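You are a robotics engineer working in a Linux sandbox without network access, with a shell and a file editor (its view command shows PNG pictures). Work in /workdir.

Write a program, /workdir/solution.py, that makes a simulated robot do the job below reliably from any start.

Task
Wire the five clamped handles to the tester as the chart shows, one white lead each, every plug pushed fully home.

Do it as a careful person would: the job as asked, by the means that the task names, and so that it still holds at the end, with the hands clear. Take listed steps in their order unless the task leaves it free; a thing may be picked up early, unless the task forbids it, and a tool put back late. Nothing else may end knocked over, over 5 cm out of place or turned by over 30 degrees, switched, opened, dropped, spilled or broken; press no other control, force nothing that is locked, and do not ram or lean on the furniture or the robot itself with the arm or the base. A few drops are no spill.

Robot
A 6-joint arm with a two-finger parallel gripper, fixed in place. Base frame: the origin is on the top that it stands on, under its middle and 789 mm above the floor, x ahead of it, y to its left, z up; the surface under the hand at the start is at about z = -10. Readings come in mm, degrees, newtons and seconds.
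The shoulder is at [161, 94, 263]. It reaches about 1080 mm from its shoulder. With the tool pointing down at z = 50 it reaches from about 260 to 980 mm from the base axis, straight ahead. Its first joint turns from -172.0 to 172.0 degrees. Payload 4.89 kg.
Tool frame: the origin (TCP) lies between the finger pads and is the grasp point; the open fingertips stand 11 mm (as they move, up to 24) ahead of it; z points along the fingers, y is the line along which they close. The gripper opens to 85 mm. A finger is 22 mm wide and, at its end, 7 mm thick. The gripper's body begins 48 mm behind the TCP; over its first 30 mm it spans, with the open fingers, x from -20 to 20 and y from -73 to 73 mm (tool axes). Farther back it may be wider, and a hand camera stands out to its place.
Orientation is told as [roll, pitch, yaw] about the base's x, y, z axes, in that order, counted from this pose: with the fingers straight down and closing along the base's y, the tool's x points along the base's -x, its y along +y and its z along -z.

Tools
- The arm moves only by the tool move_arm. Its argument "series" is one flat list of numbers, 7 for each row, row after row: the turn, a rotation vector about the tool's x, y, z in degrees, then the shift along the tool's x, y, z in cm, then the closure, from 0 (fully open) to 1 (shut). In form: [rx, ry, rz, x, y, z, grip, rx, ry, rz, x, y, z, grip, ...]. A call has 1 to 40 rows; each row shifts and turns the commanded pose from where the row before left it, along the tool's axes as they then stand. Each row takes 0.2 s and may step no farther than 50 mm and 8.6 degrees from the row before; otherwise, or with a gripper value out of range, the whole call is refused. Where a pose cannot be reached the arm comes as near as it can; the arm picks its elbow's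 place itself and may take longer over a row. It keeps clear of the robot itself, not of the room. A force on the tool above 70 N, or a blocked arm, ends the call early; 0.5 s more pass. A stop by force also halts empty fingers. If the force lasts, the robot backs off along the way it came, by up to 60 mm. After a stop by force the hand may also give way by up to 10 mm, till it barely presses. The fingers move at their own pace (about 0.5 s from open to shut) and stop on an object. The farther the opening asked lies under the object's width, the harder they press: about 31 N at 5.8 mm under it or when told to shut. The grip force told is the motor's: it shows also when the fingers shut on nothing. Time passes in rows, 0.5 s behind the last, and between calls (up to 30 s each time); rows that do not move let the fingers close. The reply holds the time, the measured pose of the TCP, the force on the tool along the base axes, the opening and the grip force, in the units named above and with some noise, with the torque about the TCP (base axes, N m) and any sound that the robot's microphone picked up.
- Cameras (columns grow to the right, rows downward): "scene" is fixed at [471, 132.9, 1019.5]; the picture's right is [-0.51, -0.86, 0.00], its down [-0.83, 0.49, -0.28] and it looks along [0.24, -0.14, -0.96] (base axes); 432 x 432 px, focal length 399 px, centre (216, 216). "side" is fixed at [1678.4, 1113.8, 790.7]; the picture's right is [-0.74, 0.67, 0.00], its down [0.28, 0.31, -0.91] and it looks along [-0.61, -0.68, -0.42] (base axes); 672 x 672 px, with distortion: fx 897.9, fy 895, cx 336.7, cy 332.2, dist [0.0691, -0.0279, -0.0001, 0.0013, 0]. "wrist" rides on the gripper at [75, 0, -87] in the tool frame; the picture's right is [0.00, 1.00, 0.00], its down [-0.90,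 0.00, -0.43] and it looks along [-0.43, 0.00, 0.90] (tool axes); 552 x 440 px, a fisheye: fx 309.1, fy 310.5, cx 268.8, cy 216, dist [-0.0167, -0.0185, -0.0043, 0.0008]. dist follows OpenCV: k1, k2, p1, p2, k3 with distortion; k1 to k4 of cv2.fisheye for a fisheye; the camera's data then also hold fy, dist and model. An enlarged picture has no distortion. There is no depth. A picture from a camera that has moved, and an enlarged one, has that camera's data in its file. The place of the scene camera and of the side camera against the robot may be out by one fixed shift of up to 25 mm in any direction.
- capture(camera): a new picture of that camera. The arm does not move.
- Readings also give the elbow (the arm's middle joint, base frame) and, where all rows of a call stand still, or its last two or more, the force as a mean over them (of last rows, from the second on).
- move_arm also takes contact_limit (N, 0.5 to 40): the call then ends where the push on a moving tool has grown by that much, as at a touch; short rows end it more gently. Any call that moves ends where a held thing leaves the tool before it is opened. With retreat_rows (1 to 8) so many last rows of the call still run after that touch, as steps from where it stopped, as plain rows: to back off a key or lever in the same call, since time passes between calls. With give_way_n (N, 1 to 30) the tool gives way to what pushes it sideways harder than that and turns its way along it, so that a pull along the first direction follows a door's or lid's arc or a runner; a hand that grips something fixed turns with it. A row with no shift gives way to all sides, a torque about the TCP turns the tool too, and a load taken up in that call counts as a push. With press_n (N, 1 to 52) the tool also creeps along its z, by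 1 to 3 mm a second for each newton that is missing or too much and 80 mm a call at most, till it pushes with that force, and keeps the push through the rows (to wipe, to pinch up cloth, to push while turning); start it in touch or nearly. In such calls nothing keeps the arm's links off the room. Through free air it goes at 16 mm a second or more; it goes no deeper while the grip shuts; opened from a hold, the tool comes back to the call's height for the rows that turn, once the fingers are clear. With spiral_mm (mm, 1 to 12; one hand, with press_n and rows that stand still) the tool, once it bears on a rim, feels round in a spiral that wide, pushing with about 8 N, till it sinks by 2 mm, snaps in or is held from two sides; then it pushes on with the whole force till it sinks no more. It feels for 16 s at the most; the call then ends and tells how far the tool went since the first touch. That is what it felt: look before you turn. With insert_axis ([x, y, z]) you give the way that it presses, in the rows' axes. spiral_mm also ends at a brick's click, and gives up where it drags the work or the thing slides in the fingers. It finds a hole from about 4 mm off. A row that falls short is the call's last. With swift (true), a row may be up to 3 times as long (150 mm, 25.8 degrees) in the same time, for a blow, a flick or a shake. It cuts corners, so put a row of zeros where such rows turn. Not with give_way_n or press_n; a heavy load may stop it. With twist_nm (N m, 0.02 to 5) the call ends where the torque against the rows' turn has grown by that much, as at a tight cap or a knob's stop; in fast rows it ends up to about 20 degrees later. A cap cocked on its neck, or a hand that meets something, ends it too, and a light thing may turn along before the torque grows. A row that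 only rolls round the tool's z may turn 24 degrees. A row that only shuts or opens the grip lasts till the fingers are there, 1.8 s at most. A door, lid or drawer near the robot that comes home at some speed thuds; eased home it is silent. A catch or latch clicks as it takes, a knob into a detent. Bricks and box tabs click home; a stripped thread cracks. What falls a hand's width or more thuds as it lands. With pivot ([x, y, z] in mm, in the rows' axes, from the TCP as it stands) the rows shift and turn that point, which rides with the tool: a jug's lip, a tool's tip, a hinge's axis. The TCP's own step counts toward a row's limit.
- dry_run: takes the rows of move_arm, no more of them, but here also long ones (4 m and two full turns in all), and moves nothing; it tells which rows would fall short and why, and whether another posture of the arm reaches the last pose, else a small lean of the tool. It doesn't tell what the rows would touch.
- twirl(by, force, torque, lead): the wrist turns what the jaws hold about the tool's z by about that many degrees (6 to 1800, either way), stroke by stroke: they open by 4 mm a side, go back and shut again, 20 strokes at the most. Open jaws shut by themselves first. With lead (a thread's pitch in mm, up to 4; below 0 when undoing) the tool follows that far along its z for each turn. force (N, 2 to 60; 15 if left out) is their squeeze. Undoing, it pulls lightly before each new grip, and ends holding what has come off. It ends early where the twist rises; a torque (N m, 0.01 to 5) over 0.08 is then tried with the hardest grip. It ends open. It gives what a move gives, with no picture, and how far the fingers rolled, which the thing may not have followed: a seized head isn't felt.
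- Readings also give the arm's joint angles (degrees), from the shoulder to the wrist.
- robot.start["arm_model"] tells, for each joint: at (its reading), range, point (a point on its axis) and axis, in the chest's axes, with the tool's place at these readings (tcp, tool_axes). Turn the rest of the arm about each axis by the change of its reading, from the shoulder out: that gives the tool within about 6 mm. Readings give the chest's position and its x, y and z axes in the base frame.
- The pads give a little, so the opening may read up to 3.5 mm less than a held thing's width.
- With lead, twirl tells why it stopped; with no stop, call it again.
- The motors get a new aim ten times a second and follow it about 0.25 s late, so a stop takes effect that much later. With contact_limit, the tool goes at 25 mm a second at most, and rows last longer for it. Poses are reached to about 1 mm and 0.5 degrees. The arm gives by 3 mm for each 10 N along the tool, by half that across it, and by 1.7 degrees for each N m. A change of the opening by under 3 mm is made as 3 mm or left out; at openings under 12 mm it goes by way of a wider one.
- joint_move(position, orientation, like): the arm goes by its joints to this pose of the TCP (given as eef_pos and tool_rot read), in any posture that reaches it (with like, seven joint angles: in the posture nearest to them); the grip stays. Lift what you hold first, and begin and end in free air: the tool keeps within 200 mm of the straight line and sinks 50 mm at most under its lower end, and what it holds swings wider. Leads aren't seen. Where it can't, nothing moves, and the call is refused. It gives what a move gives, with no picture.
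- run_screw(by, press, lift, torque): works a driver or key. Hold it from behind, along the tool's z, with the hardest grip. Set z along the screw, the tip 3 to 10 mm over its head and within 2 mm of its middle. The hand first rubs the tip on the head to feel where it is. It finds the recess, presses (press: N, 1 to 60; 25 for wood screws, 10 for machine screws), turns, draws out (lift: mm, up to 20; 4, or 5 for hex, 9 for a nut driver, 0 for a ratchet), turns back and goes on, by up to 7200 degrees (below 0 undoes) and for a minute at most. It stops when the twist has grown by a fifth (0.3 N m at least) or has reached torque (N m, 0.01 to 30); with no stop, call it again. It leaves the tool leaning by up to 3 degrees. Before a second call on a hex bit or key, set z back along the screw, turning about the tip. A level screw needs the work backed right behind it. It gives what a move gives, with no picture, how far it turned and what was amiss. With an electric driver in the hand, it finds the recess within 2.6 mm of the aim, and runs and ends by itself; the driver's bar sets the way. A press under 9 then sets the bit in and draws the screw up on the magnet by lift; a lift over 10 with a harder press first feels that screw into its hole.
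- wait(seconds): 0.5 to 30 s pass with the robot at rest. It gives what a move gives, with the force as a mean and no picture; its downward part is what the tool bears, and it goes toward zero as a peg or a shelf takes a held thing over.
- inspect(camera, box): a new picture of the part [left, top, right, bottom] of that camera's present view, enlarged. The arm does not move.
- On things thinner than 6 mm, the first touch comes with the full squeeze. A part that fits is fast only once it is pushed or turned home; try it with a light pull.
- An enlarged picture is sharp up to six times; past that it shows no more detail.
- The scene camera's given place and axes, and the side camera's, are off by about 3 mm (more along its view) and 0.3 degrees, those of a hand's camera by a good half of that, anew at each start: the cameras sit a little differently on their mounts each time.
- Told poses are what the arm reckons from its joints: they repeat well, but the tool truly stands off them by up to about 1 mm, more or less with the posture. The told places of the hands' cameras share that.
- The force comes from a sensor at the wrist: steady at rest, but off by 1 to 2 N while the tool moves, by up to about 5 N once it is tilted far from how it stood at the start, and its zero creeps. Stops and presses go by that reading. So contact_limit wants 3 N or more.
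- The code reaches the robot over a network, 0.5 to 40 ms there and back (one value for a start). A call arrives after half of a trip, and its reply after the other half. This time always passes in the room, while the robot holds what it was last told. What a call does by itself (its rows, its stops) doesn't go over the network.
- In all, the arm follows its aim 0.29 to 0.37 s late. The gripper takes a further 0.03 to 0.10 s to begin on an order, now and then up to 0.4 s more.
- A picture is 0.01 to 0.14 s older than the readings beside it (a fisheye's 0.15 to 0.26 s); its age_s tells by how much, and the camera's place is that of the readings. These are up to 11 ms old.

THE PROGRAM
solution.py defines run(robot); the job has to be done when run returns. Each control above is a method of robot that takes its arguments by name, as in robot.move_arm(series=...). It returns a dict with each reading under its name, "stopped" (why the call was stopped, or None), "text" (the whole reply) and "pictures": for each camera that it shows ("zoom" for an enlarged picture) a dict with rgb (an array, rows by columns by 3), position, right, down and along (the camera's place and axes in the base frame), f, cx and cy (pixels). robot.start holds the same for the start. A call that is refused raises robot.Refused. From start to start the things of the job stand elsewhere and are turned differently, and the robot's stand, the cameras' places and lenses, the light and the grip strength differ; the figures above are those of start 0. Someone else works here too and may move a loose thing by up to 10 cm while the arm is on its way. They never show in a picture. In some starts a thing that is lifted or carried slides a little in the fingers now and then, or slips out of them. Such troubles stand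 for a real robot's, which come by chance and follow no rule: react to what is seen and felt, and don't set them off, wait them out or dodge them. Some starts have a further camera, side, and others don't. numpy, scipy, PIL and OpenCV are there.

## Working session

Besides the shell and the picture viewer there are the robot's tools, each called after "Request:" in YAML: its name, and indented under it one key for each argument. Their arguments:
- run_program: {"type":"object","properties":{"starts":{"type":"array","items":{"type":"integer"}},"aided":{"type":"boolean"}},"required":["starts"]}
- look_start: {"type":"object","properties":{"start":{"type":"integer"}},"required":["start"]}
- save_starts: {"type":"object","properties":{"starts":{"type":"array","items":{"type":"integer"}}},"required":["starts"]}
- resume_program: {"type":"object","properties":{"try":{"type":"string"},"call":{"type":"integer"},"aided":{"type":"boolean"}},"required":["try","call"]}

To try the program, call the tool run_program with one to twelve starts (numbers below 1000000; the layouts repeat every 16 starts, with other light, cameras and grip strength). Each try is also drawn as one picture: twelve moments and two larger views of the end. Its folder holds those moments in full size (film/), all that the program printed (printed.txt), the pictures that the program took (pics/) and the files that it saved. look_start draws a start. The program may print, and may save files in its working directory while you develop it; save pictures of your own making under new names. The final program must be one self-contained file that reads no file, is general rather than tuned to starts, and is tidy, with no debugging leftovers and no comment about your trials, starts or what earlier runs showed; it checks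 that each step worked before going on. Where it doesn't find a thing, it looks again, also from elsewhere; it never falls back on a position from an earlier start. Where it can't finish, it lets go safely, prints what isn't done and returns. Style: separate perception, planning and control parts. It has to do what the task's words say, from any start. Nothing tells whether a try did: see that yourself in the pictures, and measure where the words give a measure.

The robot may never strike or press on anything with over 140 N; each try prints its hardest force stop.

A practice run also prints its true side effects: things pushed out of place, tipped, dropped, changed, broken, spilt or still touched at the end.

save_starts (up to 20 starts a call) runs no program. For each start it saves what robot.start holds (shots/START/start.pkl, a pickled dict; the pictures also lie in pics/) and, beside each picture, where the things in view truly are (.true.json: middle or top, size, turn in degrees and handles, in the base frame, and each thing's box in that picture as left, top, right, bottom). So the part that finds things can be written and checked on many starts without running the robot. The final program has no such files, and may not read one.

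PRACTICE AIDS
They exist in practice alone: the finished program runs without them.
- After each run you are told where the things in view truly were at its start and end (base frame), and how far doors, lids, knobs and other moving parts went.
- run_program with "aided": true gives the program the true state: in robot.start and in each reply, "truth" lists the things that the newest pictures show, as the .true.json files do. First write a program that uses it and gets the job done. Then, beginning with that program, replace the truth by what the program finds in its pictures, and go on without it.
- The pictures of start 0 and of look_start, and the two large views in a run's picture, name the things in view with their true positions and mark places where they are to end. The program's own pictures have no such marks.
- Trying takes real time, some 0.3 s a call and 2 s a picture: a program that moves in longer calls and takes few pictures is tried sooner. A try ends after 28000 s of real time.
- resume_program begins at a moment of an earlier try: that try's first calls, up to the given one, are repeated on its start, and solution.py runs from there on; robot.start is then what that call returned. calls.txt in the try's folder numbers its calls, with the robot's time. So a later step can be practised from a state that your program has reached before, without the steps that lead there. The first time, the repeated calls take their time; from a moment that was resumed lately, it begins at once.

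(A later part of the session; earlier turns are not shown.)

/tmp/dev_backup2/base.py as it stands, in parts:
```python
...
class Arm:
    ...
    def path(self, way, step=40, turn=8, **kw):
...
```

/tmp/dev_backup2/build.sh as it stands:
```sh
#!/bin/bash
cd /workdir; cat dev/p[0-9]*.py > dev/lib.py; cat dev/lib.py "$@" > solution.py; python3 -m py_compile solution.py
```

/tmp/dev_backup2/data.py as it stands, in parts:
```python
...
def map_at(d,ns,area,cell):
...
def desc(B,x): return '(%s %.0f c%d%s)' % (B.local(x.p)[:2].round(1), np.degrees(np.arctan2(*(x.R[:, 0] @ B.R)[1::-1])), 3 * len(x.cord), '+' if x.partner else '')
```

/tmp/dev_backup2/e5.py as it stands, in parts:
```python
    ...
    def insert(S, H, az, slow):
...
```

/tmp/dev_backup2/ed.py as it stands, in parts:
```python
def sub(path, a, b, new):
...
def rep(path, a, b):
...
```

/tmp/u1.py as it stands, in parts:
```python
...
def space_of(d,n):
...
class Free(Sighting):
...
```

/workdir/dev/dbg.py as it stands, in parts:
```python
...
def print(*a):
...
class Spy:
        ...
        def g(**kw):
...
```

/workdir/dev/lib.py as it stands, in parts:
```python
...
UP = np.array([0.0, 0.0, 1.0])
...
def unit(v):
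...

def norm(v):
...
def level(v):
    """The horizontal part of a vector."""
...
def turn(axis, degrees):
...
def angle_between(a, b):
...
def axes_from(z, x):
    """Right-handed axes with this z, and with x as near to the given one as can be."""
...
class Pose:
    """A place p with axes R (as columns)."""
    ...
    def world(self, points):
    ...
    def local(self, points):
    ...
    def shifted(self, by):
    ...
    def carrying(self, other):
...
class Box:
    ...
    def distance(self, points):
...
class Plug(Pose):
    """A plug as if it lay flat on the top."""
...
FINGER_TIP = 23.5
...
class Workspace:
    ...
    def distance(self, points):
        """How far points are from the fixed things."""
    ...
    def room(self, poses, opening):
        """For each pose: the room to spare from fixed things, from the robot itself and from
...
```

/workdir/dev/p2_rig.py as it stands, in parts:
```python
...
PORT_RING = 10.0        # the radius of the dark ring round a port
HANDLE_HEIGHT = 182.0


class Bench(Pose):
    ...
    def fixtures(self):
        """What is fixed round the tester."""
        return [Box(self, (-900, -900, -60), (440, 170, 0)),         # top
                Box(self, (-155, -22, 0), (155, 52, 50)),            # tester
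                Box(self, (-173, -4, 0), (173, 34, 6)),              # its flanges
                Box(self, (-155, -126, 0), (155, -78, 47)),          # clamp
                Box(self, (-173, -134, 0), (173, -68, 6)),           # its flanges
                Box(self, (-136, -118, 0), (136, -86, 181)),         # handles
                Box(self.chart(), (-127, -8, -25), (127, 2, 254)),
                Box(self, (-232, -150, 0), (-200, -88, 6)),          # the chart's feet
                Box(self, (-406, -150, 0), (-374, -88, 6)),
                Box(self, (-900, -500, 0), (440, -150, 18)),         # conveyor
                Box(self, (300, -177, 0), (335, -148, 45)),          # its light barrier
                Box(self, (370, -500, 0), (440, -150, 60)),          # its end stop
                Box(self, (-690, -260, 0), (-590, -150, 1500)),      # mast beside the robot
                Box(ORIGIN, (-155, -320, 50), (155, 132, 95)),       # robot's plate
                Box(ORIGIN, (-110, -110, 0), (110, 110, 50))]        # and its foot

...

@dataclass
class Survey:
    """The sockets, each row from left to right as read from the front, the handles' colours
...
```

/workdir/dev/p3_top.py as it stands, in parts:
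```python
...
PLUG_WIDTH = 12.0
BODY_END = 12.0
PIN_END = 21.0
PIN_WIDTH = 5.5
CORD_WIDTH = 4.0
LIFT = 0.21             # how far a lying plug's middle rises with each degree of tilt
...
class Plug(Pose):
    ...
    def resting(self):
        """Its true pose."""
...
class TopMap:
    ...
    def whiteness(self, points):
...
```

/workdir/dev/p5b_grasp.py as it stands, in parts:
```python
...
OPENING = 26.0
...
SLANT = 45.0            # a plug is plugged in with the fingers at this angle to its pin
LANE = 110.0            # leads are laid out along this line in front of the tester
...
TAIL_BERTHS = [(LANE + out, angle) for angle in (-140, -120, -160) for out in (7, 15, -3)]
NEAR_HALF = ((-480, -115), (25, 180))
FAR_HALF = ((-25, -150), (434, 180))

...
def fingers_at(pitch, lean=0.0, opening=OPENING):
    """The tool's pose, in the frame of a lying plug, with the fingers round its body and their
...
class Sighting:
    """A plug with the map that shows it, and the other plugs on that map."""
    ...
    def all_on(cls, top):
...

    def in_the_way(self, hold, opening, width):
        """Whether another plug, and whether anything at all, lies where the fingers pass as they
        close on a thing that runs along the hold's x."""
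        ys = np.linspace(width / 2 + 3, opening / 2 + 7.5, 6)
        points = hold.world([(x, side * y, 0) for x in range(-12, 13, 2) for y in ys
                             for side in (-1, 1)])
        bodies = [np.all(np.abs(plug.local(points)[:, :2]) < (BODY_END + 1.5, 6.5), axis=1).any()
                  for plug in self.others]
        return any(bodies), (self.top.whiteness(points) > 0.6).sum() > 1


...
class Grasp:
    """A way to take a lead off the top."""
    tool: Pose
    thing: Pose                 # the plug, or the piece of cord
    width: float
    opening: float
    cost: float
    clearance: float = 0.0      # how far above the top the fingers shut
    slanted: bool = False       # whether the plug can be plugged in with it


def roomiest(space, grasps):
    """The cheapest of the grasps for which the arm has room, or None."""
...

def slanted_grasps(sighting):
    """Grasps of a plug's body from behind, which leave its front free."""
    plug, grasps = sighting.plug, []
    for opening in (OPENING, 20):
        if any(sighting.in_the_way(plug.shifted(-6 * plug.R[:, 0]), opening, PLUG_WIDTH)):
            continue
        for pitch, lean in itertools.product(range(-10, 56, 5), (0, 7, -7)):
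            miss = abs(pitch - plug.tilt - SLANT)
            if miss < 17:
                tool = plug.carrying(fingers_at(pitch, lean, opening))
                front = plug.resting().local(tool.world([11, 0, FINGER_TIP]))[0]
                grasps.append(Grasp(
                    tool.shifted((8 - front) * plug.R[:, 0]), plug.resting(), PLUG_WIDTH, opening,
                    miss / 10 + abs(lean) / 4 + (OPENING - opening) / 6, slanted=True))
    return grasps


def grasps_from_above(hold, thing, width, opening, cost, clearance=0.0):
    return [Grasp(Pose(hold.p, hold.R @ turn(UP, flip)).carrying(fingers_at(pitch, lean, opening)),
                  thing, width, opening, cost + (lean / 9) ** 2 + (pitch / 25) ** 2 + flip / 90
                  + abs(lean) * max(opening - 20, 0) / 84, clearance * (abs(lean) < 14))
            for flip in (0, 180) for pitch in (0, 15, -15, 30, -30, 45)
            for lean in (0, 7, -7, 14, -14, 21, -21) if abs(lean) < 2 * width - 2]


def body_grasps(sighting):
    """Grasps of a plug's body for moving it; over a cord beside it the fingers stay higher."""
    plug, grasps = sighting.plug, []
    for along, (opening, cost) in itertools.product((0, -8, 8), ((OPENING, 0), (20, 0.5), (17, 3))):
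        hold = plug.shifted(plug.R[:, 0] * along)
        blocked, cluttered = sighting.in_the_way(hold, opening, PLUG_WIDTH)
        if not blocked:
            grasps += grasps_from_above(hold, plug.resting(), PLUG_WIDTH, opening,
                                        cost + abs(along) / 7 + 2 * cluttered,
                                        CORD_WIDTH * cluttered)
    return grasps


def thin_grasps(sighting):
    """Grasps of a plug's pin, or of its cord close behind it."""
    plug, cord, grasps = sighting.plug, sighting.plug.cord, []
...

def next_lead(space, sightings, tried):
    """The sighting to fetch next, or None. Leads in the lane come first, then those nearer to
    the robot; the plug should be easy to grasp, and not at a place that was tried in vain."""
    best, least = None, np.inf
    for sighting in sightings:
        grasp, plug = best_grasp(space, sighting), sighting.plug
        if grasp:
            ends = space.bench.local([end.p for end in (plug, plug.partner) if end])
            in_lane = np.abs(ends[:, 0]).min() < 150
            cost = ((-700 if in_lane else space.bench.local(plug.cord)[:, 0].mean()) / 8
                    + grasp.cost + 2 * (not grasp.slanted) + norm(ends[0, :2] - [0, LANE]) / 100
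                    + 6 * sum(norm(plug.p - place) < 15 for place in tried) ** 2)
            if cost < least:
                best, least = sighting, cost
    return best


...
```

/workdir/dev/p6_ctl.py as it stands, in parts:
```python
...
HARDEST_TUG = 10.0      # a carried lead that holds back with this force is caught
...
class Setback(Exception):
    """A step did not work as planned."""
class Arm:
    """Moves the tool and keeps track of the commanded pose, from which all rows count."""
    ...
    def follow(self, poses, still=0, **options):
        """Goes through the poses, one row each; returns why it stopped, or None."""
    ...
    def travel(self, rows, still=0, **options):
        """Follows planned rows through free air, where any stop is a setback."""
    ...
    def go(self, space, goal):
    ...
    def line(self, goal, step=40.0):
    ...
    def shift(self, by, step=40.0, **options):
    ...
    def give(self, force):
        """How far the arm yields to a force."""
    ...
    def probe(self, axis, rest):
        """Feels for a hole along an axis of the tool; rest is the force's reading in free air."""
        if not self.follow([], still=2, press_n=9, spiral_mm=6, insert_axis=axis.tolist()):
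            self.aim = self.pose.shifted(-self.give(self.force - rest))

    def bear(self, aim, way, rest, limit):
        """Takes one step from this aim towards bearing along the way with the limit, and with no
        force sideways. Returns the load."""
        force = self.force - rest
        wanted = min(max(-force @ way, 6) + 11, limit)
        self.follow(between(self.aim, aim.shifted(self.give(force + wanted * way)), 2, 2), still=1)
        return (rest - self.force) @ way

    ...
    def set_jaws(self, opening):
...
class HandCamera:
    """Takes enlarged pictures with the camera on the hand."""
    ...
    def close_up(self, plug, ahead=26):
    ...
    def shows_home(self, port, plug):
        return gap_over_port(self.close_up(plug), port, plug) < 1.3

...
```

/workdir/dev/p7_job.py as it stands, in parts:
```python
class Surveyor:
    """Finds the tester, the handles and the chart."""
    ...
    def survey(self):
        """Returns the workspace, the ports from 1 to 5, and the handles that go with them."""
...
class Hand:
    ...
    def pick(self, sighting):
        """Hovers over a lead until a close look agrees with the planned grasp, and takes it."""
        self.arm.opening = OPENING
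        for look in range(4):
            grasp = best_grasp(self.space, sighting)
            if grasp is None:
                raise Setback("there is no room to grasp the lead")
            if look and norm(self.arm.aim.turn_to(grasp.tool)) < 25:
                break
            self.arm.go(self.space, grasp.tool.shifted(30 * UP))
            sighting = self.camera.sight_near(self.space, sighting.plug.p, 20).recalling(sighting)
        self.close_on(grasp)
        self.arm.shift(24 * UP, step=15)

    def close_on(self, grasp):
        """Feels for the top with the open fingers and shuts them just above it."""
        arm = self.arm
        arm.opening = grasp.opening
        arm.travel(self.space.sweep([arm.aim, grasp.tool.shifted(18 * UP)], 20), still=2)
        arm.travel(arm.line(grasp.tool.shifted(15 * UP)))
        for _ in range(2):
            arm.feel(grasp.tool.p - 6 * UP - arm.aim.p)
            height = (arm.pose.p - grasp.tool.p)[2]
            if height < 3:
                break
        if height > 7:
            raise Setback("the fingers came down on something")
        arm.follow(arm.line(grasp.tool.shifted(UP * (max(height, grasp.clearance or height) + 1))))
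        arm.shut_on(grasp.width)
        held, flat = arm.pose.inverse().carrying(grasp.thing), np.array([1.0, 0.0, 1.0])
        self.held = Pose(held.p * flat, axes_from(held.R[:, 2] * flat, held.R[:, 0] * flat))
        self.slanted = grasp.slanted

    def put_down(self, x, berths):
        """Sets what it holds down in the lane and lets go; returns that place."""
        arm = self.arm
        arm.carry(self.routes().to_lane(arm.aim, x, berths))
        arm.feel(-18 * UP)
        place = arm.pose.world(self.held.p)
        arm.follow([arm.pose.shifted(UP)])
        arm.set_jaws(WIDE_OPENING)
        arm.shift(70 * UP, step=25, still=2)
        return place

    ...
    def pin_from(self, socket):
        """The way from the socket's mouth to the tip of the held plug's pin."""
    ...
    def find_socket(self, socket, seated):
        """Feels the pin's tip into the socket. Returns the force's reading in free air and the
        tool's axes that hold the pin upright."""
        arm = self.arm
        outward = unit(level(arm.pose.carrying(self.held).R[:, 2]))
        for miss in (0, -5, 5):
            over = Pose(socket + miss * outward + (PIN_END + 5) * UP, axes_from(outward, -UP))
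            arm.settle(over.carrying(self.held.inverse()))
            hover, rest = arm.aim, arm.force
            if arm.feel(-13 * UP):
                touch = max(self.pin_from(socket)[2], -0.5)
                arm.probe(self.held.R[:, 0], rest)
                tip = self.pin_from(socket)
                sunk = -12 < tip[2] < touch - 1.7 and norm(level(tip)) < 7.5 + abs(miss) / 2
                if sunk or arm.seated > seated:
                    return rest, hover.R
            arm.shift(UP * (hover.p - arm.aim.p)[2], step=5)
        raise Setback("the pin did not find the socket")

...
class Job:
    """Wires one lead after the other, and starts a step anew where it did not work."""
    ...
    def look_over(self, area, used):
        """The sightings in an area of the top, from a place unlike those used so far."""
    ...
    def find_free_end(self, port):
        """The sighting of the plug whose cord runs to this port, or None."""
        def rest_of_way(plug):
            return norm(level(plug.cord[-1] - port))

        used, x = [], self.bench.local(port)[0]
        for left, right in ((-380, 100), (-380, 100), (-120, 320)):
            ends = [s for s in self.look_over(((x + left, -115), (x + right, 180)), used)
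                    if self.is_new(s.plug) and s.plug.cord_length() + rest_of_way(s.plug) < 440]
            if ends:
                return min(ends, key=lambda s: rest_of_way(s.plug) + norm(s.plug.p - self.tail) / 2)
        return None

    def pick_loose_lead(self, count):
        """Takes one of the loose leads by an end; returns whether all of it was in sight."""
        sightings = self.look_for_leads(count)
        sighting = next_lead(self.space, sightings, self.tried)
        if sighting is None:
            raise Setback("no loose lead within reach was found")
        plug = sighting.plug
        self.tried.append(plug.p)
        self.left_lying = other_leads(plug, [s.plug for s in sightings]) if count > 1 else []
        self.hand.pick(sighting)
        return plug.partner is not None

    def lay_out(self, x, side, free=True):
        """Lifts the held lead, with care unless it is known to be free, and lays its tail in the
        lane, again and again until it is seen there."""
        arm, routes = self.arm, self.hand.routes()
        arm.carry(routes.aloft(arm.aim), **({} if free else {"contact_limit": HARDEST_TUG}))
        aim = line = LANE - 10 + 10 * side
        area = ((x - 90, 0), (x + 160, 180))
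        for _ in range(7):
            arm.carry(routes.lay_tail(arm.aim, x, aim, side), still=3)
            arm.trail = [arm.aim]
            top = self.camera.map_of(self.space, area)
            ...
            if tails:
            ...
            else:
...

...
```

View /workdir/v/a.png

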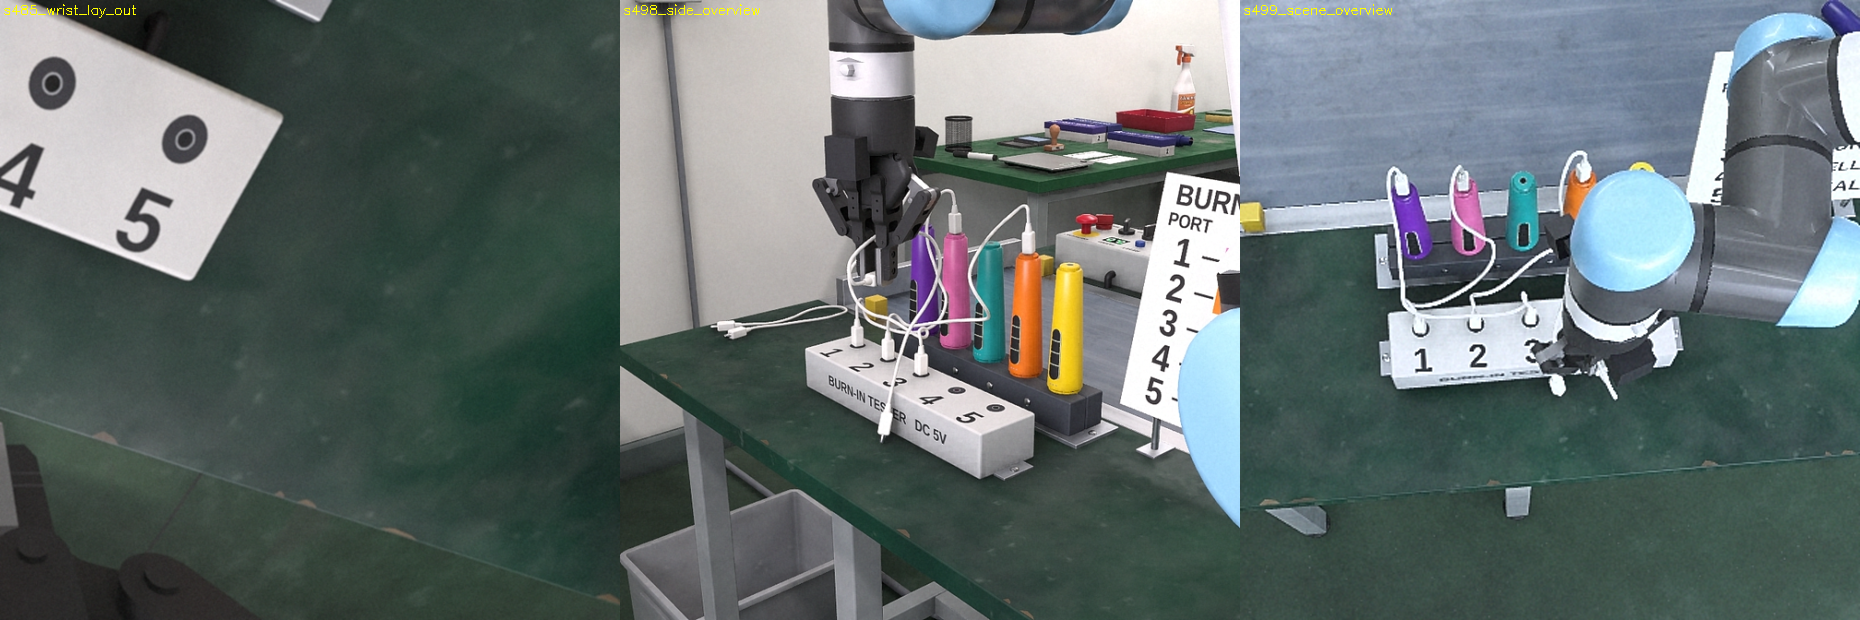

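```bash
cd /workdir/dev && grep -n "180)\|180\b" p[2-7]*.py | grep -v "turn\|flip\|arange\|\[180\|-180" | cut -c1-150; cat > e.py <<'E'
from ed import *
G='p5b_grasp.py'; J='p7_job.py'; C='p6_ctl.py'
rep('p2_rig.py','HANDLE_HEIGHT = 182.0\n','HANDLE_HEIGHT = 182.0\nFRONT = 170.0           # how far the bench\'s front edge lies from the ports\n')
rep('p2_rig.py','(440, 170, 0)),         # top','(440, FRONT, 0)),       # top')
rep(G,'(25, 180))','(25, FRONT))'); rep(G,'(434, 180))','(434, FRONT))')
rep(J,'(x + right, 180))','(x + right, FRONT))'); rep(J,'(x + 160, 180))','(x + 160, FRONT))')
sub(G,'    def in_the_way(','@dataclass\nclass Grasp','''    def beside(self, hold, width):
        """Points on the other plugs' bodies, and points on anything at all, on either side of a
        thing that runs along the hold's x."""
        ground = hold.world([(x, side * y, 0) for x in range(-24, 25, 2)
                             for y in np.arange(width / 2 + 3, 24) for side in (-1, 1)])
        covered = np.zeros(len(ground), bool)
        for plug in self.others:
            covered |= np.all(np.abs(plug.local(ground)[:, :2]) < (BODY_END + 1.5, 6.5), axis=1)
        bodies = np.vstack([ground[covered] + z * UP for z in (-2, 2, 5)])
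        return bodies, np.vstack([bodies, ground[self.top.whiteness(ground) > 0.6] - UP])


def fingers_meet(points, tool, opening, margin=0.0):
    """Whether the fingers meet the points as they close, or would if they stood lower."""
    x, y, z = tool.local(points + margin * UP).T
    return np.sum((np.abs(x) < 12) & (np.abs(y) < opening / 2 + 7.5) & (z < FINGER_TIP)) > 1


''')
sub(G,'def slanted_grasps(','def next_lead(','''def slanted_grasps(sighting):
    """Grasps of a plug's body from behind, which leave its front free."""
    plug, grasps = sighting.plug, []
    clutter = sighting.beside(plug, PLUG_WIDTH)[1]
    for opening, pitch, lean in itertools.product((OPENING, 20), range(-10, 56, 5), (0, 7, -7)):
        tool = plug.carrying(fingers_at(pitch, lean, opening))
        front = plug.resting().local(tool.world([11, 0, FINGER_TIP]))[0]
        tool, miss = tool.shifted((8 - front) * plug.R[:, 0]), abs(pitch - plug.tilt - SLANT)
        if miss < 17 and not fingers_meet(clutter, tool, opening, 4):
            cost = miss / 10 + abs(lean) / 4 + (OPENING - opening) / 6
            grasps.append(Grasp(tool, plug.resting(), PLUG_WIDTH, opening, cost, slanted=True))
    return grasps


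def stances(hold, opening, leans):
    """Tool poses round a thing that runs along the hold's x, each with its lean and a cost."""
    for flip, pitch, lean in itertools.product((0, 180), (0, 15, -15, 30, -30, 45), leans):
        tool = Pose(hold.p, hold.R @ turn(UP, flip)).carrying(fingers_at(pitch, lean, opening))
        yield tool, abs(lean), ((lean / 9) ** 2 + (pitch / 25) ** 2 + flip / 90
                                + abs(lean) * max(opening - 20, 0) / 84)


def body_grasps(sighting):
    """Grasps of a plug's body for moving it; over a cord beside it the fingers stay higher."""
    plug, grasps = sighting.plug, []
    bodies, clutter = sighting.beside(plug, PLUG_WIDTH)
    for along, (opening, risk) in itertools.product((0, -8, 8), ((OPENING, 0), (20, 0.5), (17, 3))):
        hold = plug.shifted(plug.R[:, 0] * along)
        for tool, lean, cost in stances(hold, opening, (0, 7, -7, 14, -14, 21, -21)):
            if not fingers_meet(bodies, tool, opening):
                cluttered = fingers_meet(clutter, tool, opening)
                grasps.append(Grasp(tool, plug.resting(), PLUG_WIDTH, opening,
                                    cost + risk + abs(along) / 7 + 2 * cluttered,
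                                    CORD_WIDTH * (cluttered and lean < 14)))
    return grasps


def cord_grasps(sighting):
    """Grasps of a plug's cord, the better the closer behind it."""
    cord, grasps = sighting.plug.cord, []
    for i in range(3, min(len(cord) - 2, 60), 3):
        piece = Pose(cord[i], axes_from(UP, cord[i - 2] - cord[i + 2]))
        clutter = sighting.beside(piece, CORD_WIDTH)[1]
        grasps += [Grasp(tool, piece, CORD_WIDTH, opening, cost + risk + i / 4)
                   for opening, risk in ((18, 5), (13, 6))
                   for tool, _, cost in stances(piece, opening, [0])
                   if not fingers_meet(clutter, tool, opening, 3)]
    return grasps


def best_grasp(space, sighting):
    """The best grasp for which there is room, or None."""
    kinds = slanted_grasps, body_grasps, cord_grasps
    return next(filter(None, (roomiest(space, kind(sighting)) for kind in kinds)), None)


def rake_stroke(space, sightings):
    """Where the shut fingers go down behind a plug, and to where they draw it in the direction
    of the lane's middle; None if there is no room for that."""
    middle = space.bench.world([0, LANE, 0])
    for behind, lean, aside, sighting in itertools.product(
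            (18, 28, 38, 48), (0, 15, 25, 35, 45), (0, 25, -25, 50, -50), sightings):
        away = turn(UP, aside) @ unit(level(sighting.plug.p - middle))
        hold = Pose(sighting.plug.p + behind * away, axes_from(UP, np.cross(away, UP)))
        tool = hold.carrying(fingers_at(0, lean, 0)).shifted(2 * UP)
        if (fingers_meet(sighting.beside(hold, 0)[1], tool, 4, 6)
                or space.distance(sighting.plug.p - 85 * away + 20 * UP) < 20):
            continue
        for flip in (0, 180):
            start = Pose(tool.p, tool.R @ turn(UP, flip))
            stroke = [start.shifted(up * UP - by * away)
                      for up, by in ((30, 0), (0, 0), (0, behind + 70), (30, behind + 70))]
            if space.room(stroke, 0)[0].min() > 1:
                return stroke
    return None


''')
sub(G,'        grasp, plug = best_grasp(space, sighting), sighting.plug\n        if grasp:','            ends = space','''        plug = sighting.plug
        tries = sum(norm(plug.p - place) < 15 for place in tried)
        grasp = tries < 3 and best_grasp(space, sighting)
        if grasp:
''')
rep(G,'6 * sum(norm(plug.p - place) < 15 for place in tried) ** 2)','6 * tries ** 2)')
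rep('p3_top.py','PIN_WIDTH = 5.5\n','')
rep(J,'''            raise Setback("no loose lead within reach was found")
''','''            self.hand.rake(rake_stroke(self.space, sightings))
            raise Setback("a lead had to be drawn nearer first")
''')
rep(J,'''    def put_down(self''','''    def rake(self, stroke):
        """Draws a lead over the top with the shut fingers."""
        arm = self.arm
        if stroke is None:
            raise Setback("no loose lead within reach was found")
        arm.set_jaws(0)
        arm.go(self.space, stroke[0])
        for station in stroke[1:]:
            arm.travel(arm.line(station, 3), contact_limit=HARDEST_TUG)

    def put_down(self''')
sub(C,'''        """Feels for a hole along''','    def bear(','''        """Feels for a hole along an axis of the tool; rest is the force's reading in free air.
        Returns whether it was caught by one."""
        caught = self.follow([], still=2, press_n=9, spiral_mm=6, insert_axis=axis.tolist())
        if not caught:
            self.aim = self.pose.shifted(-self.give(self.force - rest))
        return bool(caught)

''')
sub(J,'                arm.probe(self.held','            arm.shift(UP * (hover','''                caught = arm.probe(self.held.R[:, 0], rest)
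                tip = self.pin_from(socket)
                leeway = 7.5 + abs(miss) / 2 if tip[2] < touch - 1.7 else 4 * caught
                if arm.seated > seated or (tip[2] > -12 and norm(level(tip)) < leeway):
                    return rest, hover.R
''')
rep(C,'port, plug) < 1.3','port, plug) < 1.5')
E
python3 e.py && cd .. && dev/build.sh dev/dbg.py && sed -i 's/    def in_the_way(s,\*a): return False, False/    def beside(s,*a): return np.zeros((0,3)),np.zeros((0,3))/' /tmp/u1.py && cat > /tmp/u4.py <<'E'
import sys; sys.path.insert(0,'/tmp')
from u1 import *
import re
for d in sorted(glob.glob('/workdir/runs/023_*')+glob.glob('/workdir/runs/027_*')):
  B,W4=space_of(d,4)
  n=int(re.search(r'<look_over @(\d+)',open(d+'/log.txt').read()).group(1))
  M=map_at(d,[n-1,n],FAR_HALF,1.0)
  S=sorted(Sighting.all_on(M),key=lambda s:-B.local(s.plug.p)[0])[:3]
  print(d[-2:],'base',B.local([0,0,0]))
  for s in S:
    t=time.time(); g=best_grasp(W4,s); t1=time.time(); r=rake_stroke(W4,[s])
    print('   ',desc(B,s.plug),'-' if g is None else '%.1f w%d o%d c%d at %s z%s'%(g.cost,g.width,g.opening,g.clearance,s.plug.local(g.tool.world([0,0,FINGER_TIP])),g.tool.R[:,2]@B.R*100),'rake','-' if r is None else '%s z%s'%(B.local(r[1].world([0,0,FINGER_TIP])),r[1].R[:,2]@B.R*100),'%.1f %.1f'%(t1-t,time.time()-t1),sep=' | ')
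E
python3 /tmp/u4.py
```

```text
p2_rig.py:111:    apart = (hues(swatches)[:, None] - hues(handles) + 180) % 360 - 180
p5b_grasp.py:12:NEAR_HALF = ((-480, -115), (25, 180))
p5b_grasp.py:13:FAR_HALF = ((-25, -150), (434, 180))
p7_job.py:269:            ends = [s for s in self.look_over(((x + left, -115), (x + right, 180)), used)
p7_job.py:293:        area = ((x - 90, 0), (x + 160, 180))
40 base [-658.   30.    8.]
    | ([403. 117.] 87 c309+) | - | rake | - | 0.5 0.3
    | ([363. 118.] 88 c387+) | 6.3 w12 o20 c0 at [-1.  0.  3.] z[ 34. -27. -90.] | rake | - | 0.3 0.1
    | ([354. -43.] 102 c228+) | 12.0 w12 o20 c0 at [-1.  2.  6.] z[ 31. -66. -69.] | rake | - | 0.3 0.1
41 base [-675.  -46.    4.]
    | ([396.  87.] 72 c351+) | - | rake | - | 0.4 0.3
    | ([337.  73.] 101 c351+) | 4.4 w12 o20 c0 at [-2.  1.  3.] z[ 30. -45. -84.] | rake | [361.  58.   5.] z[ 36. -22. -91.] | 0.3 0.1
    | ([321.  23.] 71 c258+) | 5.7 w12 o20 c0 at [-1.  0.  1.] z[ 14. -32. -94.] | rake | - | 0.3 0.1
42 base [-649.   36.    3.]
    | ([377. 134.] 55 c297+) | 3.1 w12 o26 c0 at [ 1.  0. -1.] z[ 24.  15. -96.] | rake | [405. 135.   5.] z[ 42.   3. -91.] | 0.3 0.1
    | ([327. 143.] 84 c408+) | 1.1 w12 o26 c0 at [ 0.  0. -4.] z[ 12.  -1. -99.] | rake | [354. 145.   4.] z[ 26.   3. -97.] | 0.3 0.0
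    | ([294.  78.] 104 c351+) | 4.3 w12 o26 c0 at [-0.  1.  3.] z[ -6.  65. -76.] | rake | - | 0.0 0.1
43 base [-650.   38.    7.]
    | ([421.  93.] 65 c252+) | - | rake | - | 0.5 0.3
    | ([348. 143.] 77 c378+) | 2.6 w12 o26 c0 at [ 1.  0. -1.] z[ 17.  23. -96.] | rake | [375. 145.   4.] z[ 26.   2. -97.] | 0.3 0.0
    | ([303.  47.] 88 c351+) | 0.4 w12 o26 c0 at [-1.  0. -3.] z[ -1. -26. -97.] | rake | - | 0.3 0.1
44 base [-650.   35.   10.]
    | ([366.  13.] -8 c351+) | 8.7 w12 o20 c0 at [-7.  0.  1.] z[ 22. -27. -94.] | rake | - | 0.3 0.3
    | ([363. 119.] 80 c354+) | 2.9 w12 o20 c0 at [ 0.  0. -2.] z[ 24.  -4. -97.] | rake | [391. 120.   5.] z[ 42.   1. -91.] | 0.3 0.1
    | ([324. 126.] 80 c354+) | 1.1 w12 o26 c0 at [ 0.  0. -4.] z[ 12.  -2. -99.] | rake | - | 0.3 0.1
45 base [-659.   44.    6.]
    | ([398. 110.] 87 c348+) | 7.4 w12 o20 c0 at [0. 0. 0.] z[ 36.  -2. -93.] | rake | [424.  98.   6.] z[ 52. -24. -82.] | 0.3 0.1
    | ([371.  68.] 108 c348+) | 5.5 w12 o20 c0 at [-10.   1.   3.] z[ 36. -41. -84.] | rake | - | 0.2 0.1
    | ([346.  86.] 98 c351+) | 2.5 w12 o26 c0 at [-2.  0.  2.] z[ 17. -48. -86.] | rake | - | 0.2 0.1
46 base [-638.   26.    6.]
    | ([401.  80.] 83 c348+) | 8.5 w12 o20 c0 at [0. 0. 0.] z[ 36.  -4. -93.] | rake | [425.  66.   6.] z[ 50. -28. -82.] | 0.3 0.1
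    | ([368.  84.] 102 c345+) | 3.3 w12 o20 c0 at [-1.  0.  1.] z[ 28. -21. -94.] | rake | - | 0.3 0.1
    | ([340.  13.] 49 c291) | 6.3 w12 o20 c0 at [-1.  0.  3.] z[  9. -42. -90.] | rake | [351. -13.   5.] z[ 17. -39. -91.] | 0.3 0.0
47 base [-648.   49.    3.]
    | ([355.  64.] 115 c354+) | 1.4 w12 o26 c0 at [-2. -0. -1.] z[ 21. -45. -87.] | rake | [387.  44.   5.] z[ 36. -23. -91.] | 0.3 0.1
    | ([339.  26.] 90 c354+) | 4.1 w12 o26 c4 at [-1.  0. -1.] z[ 12. -26. -96.] | rake | [356.  -8.   4.] z[ 11. -23. -97.] | 0.3 0.0
    | ([329. 123.] 85 c357+) | 1.1 w12 o26 c0 at [ 0.  0. -4.] z[ 12.  -1. -99.] | rake | [357. 124.   4.] z[ 26.   1. -97.] | 0.3 0.0
48 base [-663.   59.   11.]
    | ([359.  94.] 96 c348+) | 4.4 w12 o20 c0 at [-2.  1.  3.] z[ 26. -47. -84.] | rake | [402.  72.   6.] z[ 51. -27. -82.] | 0.2 0.2
    | ([358. 129.] 112 c348+) | 2.5 w12 o26 c0 at [-2.  0.  2.] z[ 28. -43. -86.] | rake | [386. 130.   5.] z[ 42.   2. -91.] | 0.2 0.1
    | ([342.  67.] 98 c345+) | 2.6 w12 o20 c0 at [-9.  0. -1.] z[ 15. -24. -96.] | rake | - | 0.2 0.1
49 base [-657.   37.    6.]
    | ([423.  81.] 94 c345+) | - | rake | - | 0.4 0.3
    | ([376. 110.] 95 c345+) | 6.3 w12 o20 c0 at [-1.  0.  3.] z[ 37. -23. -90.] | rake | [404. 110.   6.] z[ 57.   0. -82.] | 0.3 0.1
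    | ([319. 136.] 59 c348+) | 1.1 w12 o26 c0 at [ 0.  0. -4.] z[ 10.  -6. -99.] | rake | [347. 138.   4.] z[ 26.   2. -97.] | 0.3 0.0
50 base [-672.  -39.    3.]
    | ([364.  26.] 74 c165) | 16.8 w4 o18 c0 at [-117.   15.   -1.] z[ 21.  45. -87.] | rake | [386.   8.   6.] z[ 45. -35. -82.] | 0.3 0.1
    | ([ 355. -100.] 95 c36) | - | rake | - | 0.3 0.2
    | ([343.   2.] 125 c144) | 8.1 w12 o17 c0 at [-2.  0. -1.] z[ 29. -41. -87.] | rake | - | 0.2 0.1
51 base [-664.   38.    4.]
    | ([403.  24.] 62 c348+) | - | rake | - | 0.4 0.3
    | ([368.  27.] 97 c348+) | 8.2 w12 o20 c0 at [-2.  1.  5.] z[ 37. -46. -81.] | rake | - | 0.3 0.1
    | ([283.  30.] 110 c348+) | 9.5 w4 o18 c0 at [-32.   1.  -1.] z[ 16. -47. -87.] | rake | - | 0.2 0.2
52 base [-667.   68.    0.]
    | ([409.  58.] 80 c348+) | - | rake | - | 0.5 0.3
    | ([371.  60.] 83 c348+) | 6.3 w12 o20 c0 at [-1.  0.  3.] z[ 31. -30. -90.] | rake | - | 0.3 0.1
    | ([329.  78.] 99 c351+) | 1.5 w12 o26 c0 at [-1.  0. -1.] z[ 16. -24. -96.] | rake | [351.  47.   5.] z[ 24. -35. -91.] | 0.3 0.1
53 base [-677.   46.   10.]
    | ([400.  76.] 77 c345+) | - | rake | - | 0.4 0.3
    | ([370.  75.] 101 c345+) | 7.4 w12 o20 c0 at [-2.  1.  5.] z[ 40. -43. -81.] | rake | - | 0.3 0.1
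    | ([344. -23.] 83 c114) | 10.1 w12 o20 c0 at [-2.  1.  5.] z[ 25. -53. -81.] | rake | - | 0.3 0.1
54 base [-649.   30.    9.]
    | ([419.  79.] 96 c351+) | - | rake | - | 0.4 0.3
    | ([329. 113.] 76 c351+) | 1.1 w12 o26 c0 at [ 0.  0. -4.] z[ 12.  -3. -99.] | rake | [357. 113.   4.] z[ 26.   0. -97.] | 0.3 0.0
    | ([311. -46.] 122 c132) | 6.9 w12 o20 c0 at [-2. -1.  3.] z[  8. -54. -84.] | rake | - | 0.3 0.1
55 base [-667.  -34.    9.]
    | ([398.  16.] 117 c399) | - | rake | - | 0.2 0.2
    | ([378.   8.] 105 c219) | 11.4 w12 o20 c0 at [-2.  1.  5.] z[ 43. -40. -81.] | rake | - | 0.1 0.1
    | ([370. 104.] 77 c351+) | 8.2 w12 o20 c0 at [0. 0. 0.] z[ 35.  -8. -93.] | rake | [395.  92.   6.] z[ 52. -25. -82.] | 0.3 0.1
```

```bash
cd /workdir && cat > /tmp/u5.py <<'E'
import sys; sys.path.insert(0,'/tmp')
from u1 import *
for d in ('/workdir/runs/027_start50','/workdir/runs/027_start53'):
  B,W0=space_of(d,0); _,W4=space_of(d,4); _,W5=space_of(d,4)
  for b in W5.plugs: b.high=(5,5,40)
  k=W0.kinematics; print(B.local([0,0,0]),k.upper,k.fore,k.neck,k.hand,k.upper_side,k.fore_side,k.wrist_side)
  for v in (-40,-10,20,50,80,120):
    row=[]
    for W in (W0,W4,W5):
      s=''
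      for u in (320,340,360,375,390,405):
        for h in (65,90,115):
          q=B.carrying(Pose(np.array([u,v,6.]),turn(UP,h))); g=roomiest(W,body_grasps(Free(None,Plug(q.p,q.R),[])))
          s+='.' if g is None else '#'
        s+=' '
      row.append(s)
    print('%4d'%v,*row,sep=' | ')
E
python3 /tmp/u5.py
```

```text
[-672.  -39.    3.] 425.0097965103679 392.05905156690966 100.01030000000002 242.07995 137.95016999999999 6.982299999999999 134.13795
 -40 | ### ### ### #.# .## #.#  | ### .## .## #.# ... ...  | ### ### .## #.# ..# #.# 
 -10 | ### ### ### ### .## ...  | ### ### .## ..# ..# ...  | ### ### ### ..# .## ... 
  20 | ### ### ### ### .## ..#  | ### ### .## .## ..# ..#  | ### ### .## .## ..# ..# 
  50 | ### ### ### ### ..# ...  | ### ### ### ### ..# ...  | ### ### ### ### ..# ... 
  80 | ### ### ### ### ..# ...  | ### ### ### ### ..# ...  | ### ### ### ### ..# ... 
 120 | ### ### ### ### #.# ...  | ### ### ### ### #.# ...  | ### ### ### ### #.# ... 
[-677.   46.   10.] 424.9870479432288 391.9313533275229 100.00328000000003 242.05112000000003 137.97044 7.03468 134.00428
 -40 | ### ### #.# #.# ..# ..#  | ### .## ..# ..# ... ...  | ### ### ..# ..# ..# ..# 
 -10 | ### ### .## #.# ..# ..#  | ### ### .## ..# ... ...  | ### ### .## ..# ..# ..# 
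  20 | ### ### ### ### ..# ..#  | ### ### .## ### ..# ..#  | ### ### .## ### ..# ..# 
  50 | ### ### ### ### ..# ..#  | ### ### ### ### ..# ..#  | ### ### ### ### ..# ..# 
  80 | ### ### ### ### ..# ..#  | ### ### ### ### ..# ..#  | ### ### ### ### ..# ..# 
 120 | ### ### ### ### #.# ...  | ### ### ### ### #.# ...  | ### ### ### ### #.# ... 
```

```bash
cd /workdir && grep -H "close_on.* w[45] " runs/*/log.txt | cut -c1-200; grep -c "did not close" runs/*/log.txt | grep -v ":0"; ls dev/*.py | tr '\n' ' '
```

```text
runs/022_start35/log.txt:   <close_on @147  move(-213,39 h34 z[ 0.  0. -1.] w4 o18 c0 cost5.8) Pose([ 0.2  0.  19.2] 90.2) 
runs/022_start35/log.txt:   <close_on @378  move(293,-1 h109 z[ 0.  0. -1.] w4 o18 c0 cost8.6) Pose([ 1.  -0.  20.2] 90.1) 
runs/023_start42/log.txt:   <close_on @192  move(-210,98 h158 z[ 0.  0. -1.] w5 o18 c0 cost6.0) Pose([-25.9   0.   19.3] 89.6) 
runs/027_start51/log.txt:   <close_on @398  move(265,40 h100 z[-0.1 -0.  -1. ] w5 o18 c0 cost6.8) Pose([-25.6   0.   20.7] 89.8) 
runs/010_start33/log.txt:1
runs/011_start36/log.txt:4
runs/027_start50/log.txt:4
dev/base.py dev/benches.py dev/data.py dev/dbg.py dev/e.py dev/e1.py dev/e10.py dev/e11.py dev/e12.py dev/e13.py dev/e2.py dev/e3.py dev/e4.py dev/e5.py dev/e6.py dev/e7.py dev/e8.py dev/e9.py dev/ed.py dev/geo.py dev/ins.py dev/lib.py dev/m.py dev/p0_head.py dev/p1_view.py dev/p2_rig.py dev/p3_top.py dev/p4_kin.py dev/p5_plan.py dev/p5b_grasp.py dev/p6_ctl.py dev/p7_job.py dev/probe.py dev/seat.py dev/tr.py 
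```

```bash
cd /workdir/dev && cat > e.py <<'E'
from ed import *
G='p5b_grasp.py'; J='p7_job.py'; C='p6_ctl.py'
sub(G,'def stances(','def best_grasp(','''def body_grasps(sighting):
    """Grasps of a plug's body for moving it; over a cord beside it the fingers stay higher."""
    plug, grasps = sighting.plug, []
    bodies, clutter = sighting.beside(plug, PLUG_WIDTH)
    for along, flip, (opening, risk), pitch, lean in itertools.product(
            (0, -8, 8), (0, 180), ((OPENING, 0), (20, 0.5), (17, 3)),
            (0, 15, -15, 30, -30, 45), (0, 7, -7, 14, -14, 21, -21)):
        hold = Pose(plug.world([along, 0, 0]), plug.R @ turn(UP, flip))
        tool = hold.carrying(fingers_at(pitch, lean, opening))
        if not fingers_meet(bodies, tool, opening):
            cluttered = fingers_meet(clutter, tool, opening)
            cost = (abs(along) / 7 + flip / 90 + risk + (pitch / 25) ** 2 + (lean / 9) ** 2
                    + abs(lean) * max(opening - 20, 0) / 84 + 2 * cluttered)
            grasps.append(Grasp(tool, plug.resting(), PLUG_WIDTH, opening, cost,
                                1 + CORD_WIDTH * (cluttered and abs(lean) < 14)))
    return grasps


def cord_grasps(sighting):
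    """Grasps of a plug's cord: the closer behind it and the less askew, the better."""
    cord, grasps = sighting.plug.cord, []
    for i in range(3, min(len(cord) - 2, 60), 3):
        piece = Pose(cord[i], axes_from(UP, cord[i - 2] - cord[i + 2]))
        clutter = sighting.beside(piece, CORD_WIDTH)[1]
        for (skew, opening), flip, pitch in itertools.product(
                ((0, 18), (0, 13), (25, 18), (-25, 18), (50, 22), (-50, 22)), (0, 180),
                (0, 20, -20, 32, -32, 45)):
            hold = Pose(piece.p, piece.R @ turn(UP, skew))
            stance = fingers_at(pitch, 0, opening).shifted([6 * np.sign(pitch), 0, 0])
            tool = Pose(hold.p, hold.R @ turn(UP, flip)).carrying(stance)
            if (pitch or not skew) and not fingers_meet(clutter, tool, opening, 3):
                cost = 5 + i / 4 + abs(skew) / 10 + (opening < 18) + flip / 90 + (pitch / 20) ** 2
                grasps.append(Grasp(tool, hold, CORD_WIDTH, opening, cost, 0.0))
    return grasps


''')
rep(G,'clearance: float = 0.0 ','clearance: float = 1.0 ')
rep(J,'''        arm.follow(arm.line(grasp.tool.shifted(UP * (max(height, grasp.clearance or height) + 1))))
''','''        height = max(height + min(grasp.clearance, 1), min(height, 0) + grasp.clearance)
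        arm.follow(arm.line(grasp.tool.shifted(height * UP)))
''')
E
python3 e.py; cat > x1.py <<'E'

def _run(robot):
    arm = Arm(robot); camera = HandCamera(robot, arm)
    space, ports, handles = Surveyor(robot, arm, camera).survey()
    job = Job(arm, camera, space); hand = job.hand
    for skew, pitch in [(25, 20), (50, 32), (25, 32), (50, 45), (25, 45), (0, 45), (50, 20), (50, 32)]:
        S = job.look_over(FAR_HALF, [])
        def best(space, s):
            G = [g for g in cord_grasps(s) if abs(angle_between(g.tool.R[:, 2], -UP) - pitch) < 2]
            def sk(g):
                c = s.plug.cord; i = norm(c - g.thing.p).argmin(); return angle_between(c[i - 2] - c[i + 2], g.thing.R[:, 0]), i
            return roomiest(space, [g for g in G if abs(sk(g)[0] - skew) < 3 and sk(g)[1] > 11])
        globals()['best_grasp'] = best
        S = [s for s in S if best(space, s)]
        if not S: builtins.print(skew, pitch, 'none'); continue
        s = max(S, key=lambda s: space.bench.local(best(space, s).thing.p)[0])
        try:
            hand.pick(s); g0 = arm.gap; P = arm.aim; arm.shift(110 * UP - 30 * unit(level(P.p)), still=2)
            builtins.print(skew, pitch, 'gap', g0, arm.gap, space.bench.local(P.p)); camera.close_up(arm.pose.carrying(hand.held))
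            arm.travel(arm.line(P)); arm.shift(-15 * UP)
        except Setback as e: builtins.print(skew, pitch, e)
        arm.set_jaws(26); arm.shift(40 * UP)
E
cd ..; dev/build.sh dev/dbg.py dev/x1.py; python3 /tmp/u4.py | grep -v "w12" | cut -c1-130
```

```text
40 base [-658.   30.    8.]
    | ([403. 117.] 87 c309+) | 25.3 w4 o22 c0 at [-79.  -5.   2.] z[ 54. -46. -71.] | rake | - | 0.7 0.3
41 base [-675.  -46.    4.]
    | ([396.  87.] 72 c351+) | 29.5 w4 o18 c0 at [-111.  -25.    2.] z[ 48. -52. -71.] | rake | - | 0.7 0.3
42 base [-649.   36.    3.]
43 base [-650.   38.    7.]
    | ([421.  93.] 65 c252+) | 23.9 w4 o22 c0 at [-115.   -8.   -0.] z[ 29. -44. -85.] | rake | - | 0.7 0.3
44 base [-650.   35.   10.]
45 base [-659.   44.    6.]
46 base [-638.   26.    6.]
47 base [-648.   49.    3.]
48 base [-663.   59.   11.]
49 base [-657.   37.    6.]
    | ([423.  81.] 94 c345+) | - | rake | - | 0.6 0.3
50 base [-672.  -39.    3.]
    | ([364.  26.] 74 c165) | 16.6 w4 o18 c0 at [-120.   16.   -0.] z[ 22.  48. -85.] | rake | [386.   8.   6.] z[ 45. -35. -82.] 
    | ([ 355. -100.] 95 c36) | - | rake | - | 0.3 0.2
51 base [-664.   38.    4.]
    | ([403.  24.] 62 c348+) | - | rake | - | 0.5 0.3
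    | ([283.  30.] 110 c348+) | 10.6 w4 o18 c0 at [-38.   1.  -0.] z[ 17. -50. -85.] | rake | - | 0.4 0.3
52 base [-667.   68.    0.]
    | ([409.  58.] 80 c348+) | - | rake | - | 0.7 0.3
53 base [-677.   46.   10.]
    | ([400.  76.] 77 c345+) | 21.4 w4 o22 c0 at [-59. -12.  -0.] z[ 44. -29. -85.] | rake | - | 0.6 0.3
54 base [-649.   30.    9.]
    | ([419.  79.] 96 c351+) | - | rake | - | 0.7 0.3
55 base [-667.  -34.    9.]
    | ([398.  16.] 117 c399) | - | rake | - | 0.3 0.2
```

Request:
run_program:
  starts: [55]
  aided: true

```text
start 55: the program ran to its end; ended at 104 s after 89 calls; force stops 0; side effects: none; picture: runs/028_start55/film.png
truly, at the start (base frame, mm): white lead middle [1059.0, -10.0, -6.0]; white plug middle [1061.0, 90.0, -3.0], turned -151.0 degrees; white plug middle [1042.0, 81.0, -4.0], turned -164.0 degrees; white lead middle [970.0, 78.0, -7.0]; white plug middle [1031.0, 176.0, -4.0], turned 169.0 degrees; white plug middle [981.0, 178.0, -4.0], turned 156.0 degrees; white lead middle [941.0, 104.0, -4.0]; white plug middle [888.0, 200.0, -4.0], turned -127.0 degrees; white plug middle [835.0, 147.0, -4.0], turned -127.0 degrees; white lead middle [373.0, -9.0, -7.0]; white plug middle [450.0, 68.0, -4.0], turned 145.0 degrees; white plug middle [417.0, 90.0, -4.0], turned 145.0 degrees; white lead middle [443.0, 89.0, -1.0]; white plug middle [401.0, 191.0, -4.0], turned 162.0 degrees; white plug middle [382.0, 139.0, -4.0], turned -108.0 degrees
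truly, at the end (base frame, mm): white lead middle [1059.0, -10.0, -6.0]; white plug middle [1061.0, 90.0, -3.0], turned -151.0 degrees; white plug middle [1042.0, 81.0, -4.0], turned -164.0 degrees; white lead middle [970.0, 78.0, -7.0]; white plug middle [1031.0, 176.0, -4.0], turned 169.0 degrees; white plug middle [981.0, 178.0, -4.0], turned 156.0 degrees; white lead middle [941.0, 104.0, -4.0]; white plug middle [888.0, 200.0, -4.0], turned -127.0 degrees; white plug middle [835.0, 147.0, -4.0], turned -127.0 degrees; white lead middle [373.0, -9.0, -7.0]; white plug middle [450.0, 68.0, -4.0], turned 145.0 degrees; white plug middle [417.0, 90.0, -4.0], turned 145.0 degrees; white lead middle [443.0, 89.0, -1.0]; white plug middle [401.0, 191.0, -4.0], turned 162.0 degrees; white plug middle [382.0, 139.0, -4.0], turned -108.0 degrees
25 20 there is no room to grasp the lead
50 32 there is no room to grasp the lead
25 32 there is no room to grasp the lead
50 45 a plug does not lie where it was expected
25 45 there is no room to grasp the lead
0 45 a plug does not lie where it was expected
50 20 there is no room to grasp the lead
50 32 there is no room to grasp the lead
```

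```bash
cd /workdir/dev && cat > e.py <<'E'
from ed import *
G='p5b_grasp.py'; J='p7_job.py'; C='p6_ctl.py'
rep(J,'''            self.arm.go(self.space, grasp.tool.shifted(30 * UP))
''','''            self.arm.go(self.space, grasp.tool.shifted(30 * UP))
            if grasp.width == CORD_WIDTH:
                break
''')
rep(J,'"""Hovers over a lead until a close look agrees with the planned grasp, and takes it."""','"""Takes a lead. Over a plug it hovers until a close look agrees with the grasp."""')
E
python3 e.py; cd ..; dev/build.sh dev/dbg.py dev/x1.py
```

```text
(no output)
```

Request:
run_program:
  starts: [55]
  aided: true

```text
start 55: the program ran to its end; ended at 185 s after 129 calls; force stops 0; side effects: none; picture: runs/029_start55/film.png
truly, at the start (base frame, mm): white lead middle [1059.0, -10.0, -6.0]; white plug middle [1061.0, 90.0, -3.0], turned -151.0 degrees; white plug middle [1042.0, 81.0, -4.0], turned -164.0 degrees; white lead middle [970.0, 78.0, -7.0]; white plug middle [1031.0, 176.0, -4.0], turned 169.0 degrees; white plug middle [981.0, 178.0, -4.0], turned 156.0 degrees; white lead middle [941.0, 104.0, -4.0]; white plug middle [888.0, 200.0, -4.0], turned -127.0 degrees; white plug middle [835.0, 147.0, -4.0], turned -127.0 degrees; white lead middle [373.0, -9.0, -7.0]; white plug middle [450.0, 68.0, -4.0], turned 145.0 degrees; white plug middle [417.0, 90.0, -4.0], turned 145.0 degrees; white lead middle [443.0, 89.0, -1.0]; white plug middle [401.0, 191.0, -4.0], turned 162.0 degrees; white plug middle [382.0, 139.0, -4.0], turned -108.0 degrees
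truly, at the end (base frame, mm): white lead middle [1059.0, -10.0, -6.0]; white plug middle [1061.0, 90.0, -3.0], turned -151.0 degrees; white plug middle [1042.0, 81.0, -4.0], turned -164.0 degrees; white lead middle [961.0, 37.0, -6.0]; white plug middle [948.0, 121.0, 7.0], turned -48.0 degrees; white plug middle [939.0, 138.0, -4.0], turned 20.0 degrees; white lead middle [920.0, 84.0, -3.0]; white plug middle [886.0, 195.0, -3.0], turned -155.0 degrees; white plug middle [834.0, 147.0, -4.0], turned -140.0 degrees; white lead middle [373.0, -9.0, -7.0]; white plug middle [450.0, 68.0, -4.0], turned 145.0 degrees; white plug middle [417.0, 90.0, -4.0], turned 145.0 degrees; white lead middle [443.0, 89.0, -1.0]; white plug middle [401.0, 191.0, -4.0], turned 162.0 degrees; white plug middle [382.0, 139.0, -4.0], turned -108.0 degrees
25 20 the fingers did not close on the lead alone
50 32 the fingers did not close on the lead alone
25 32 the fingers did not close on the lead alone
50 45 the fingers did not close on the lead alone
25 45 gap 1.2 1.2 [321.7 -24.8  49.4]
0 45 the fingers did not close on the lead alone
50 20 gap 1.6 0.0 [267.2 -24.9  53.8]
50 32 the fingers did not close on the lead alone
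```

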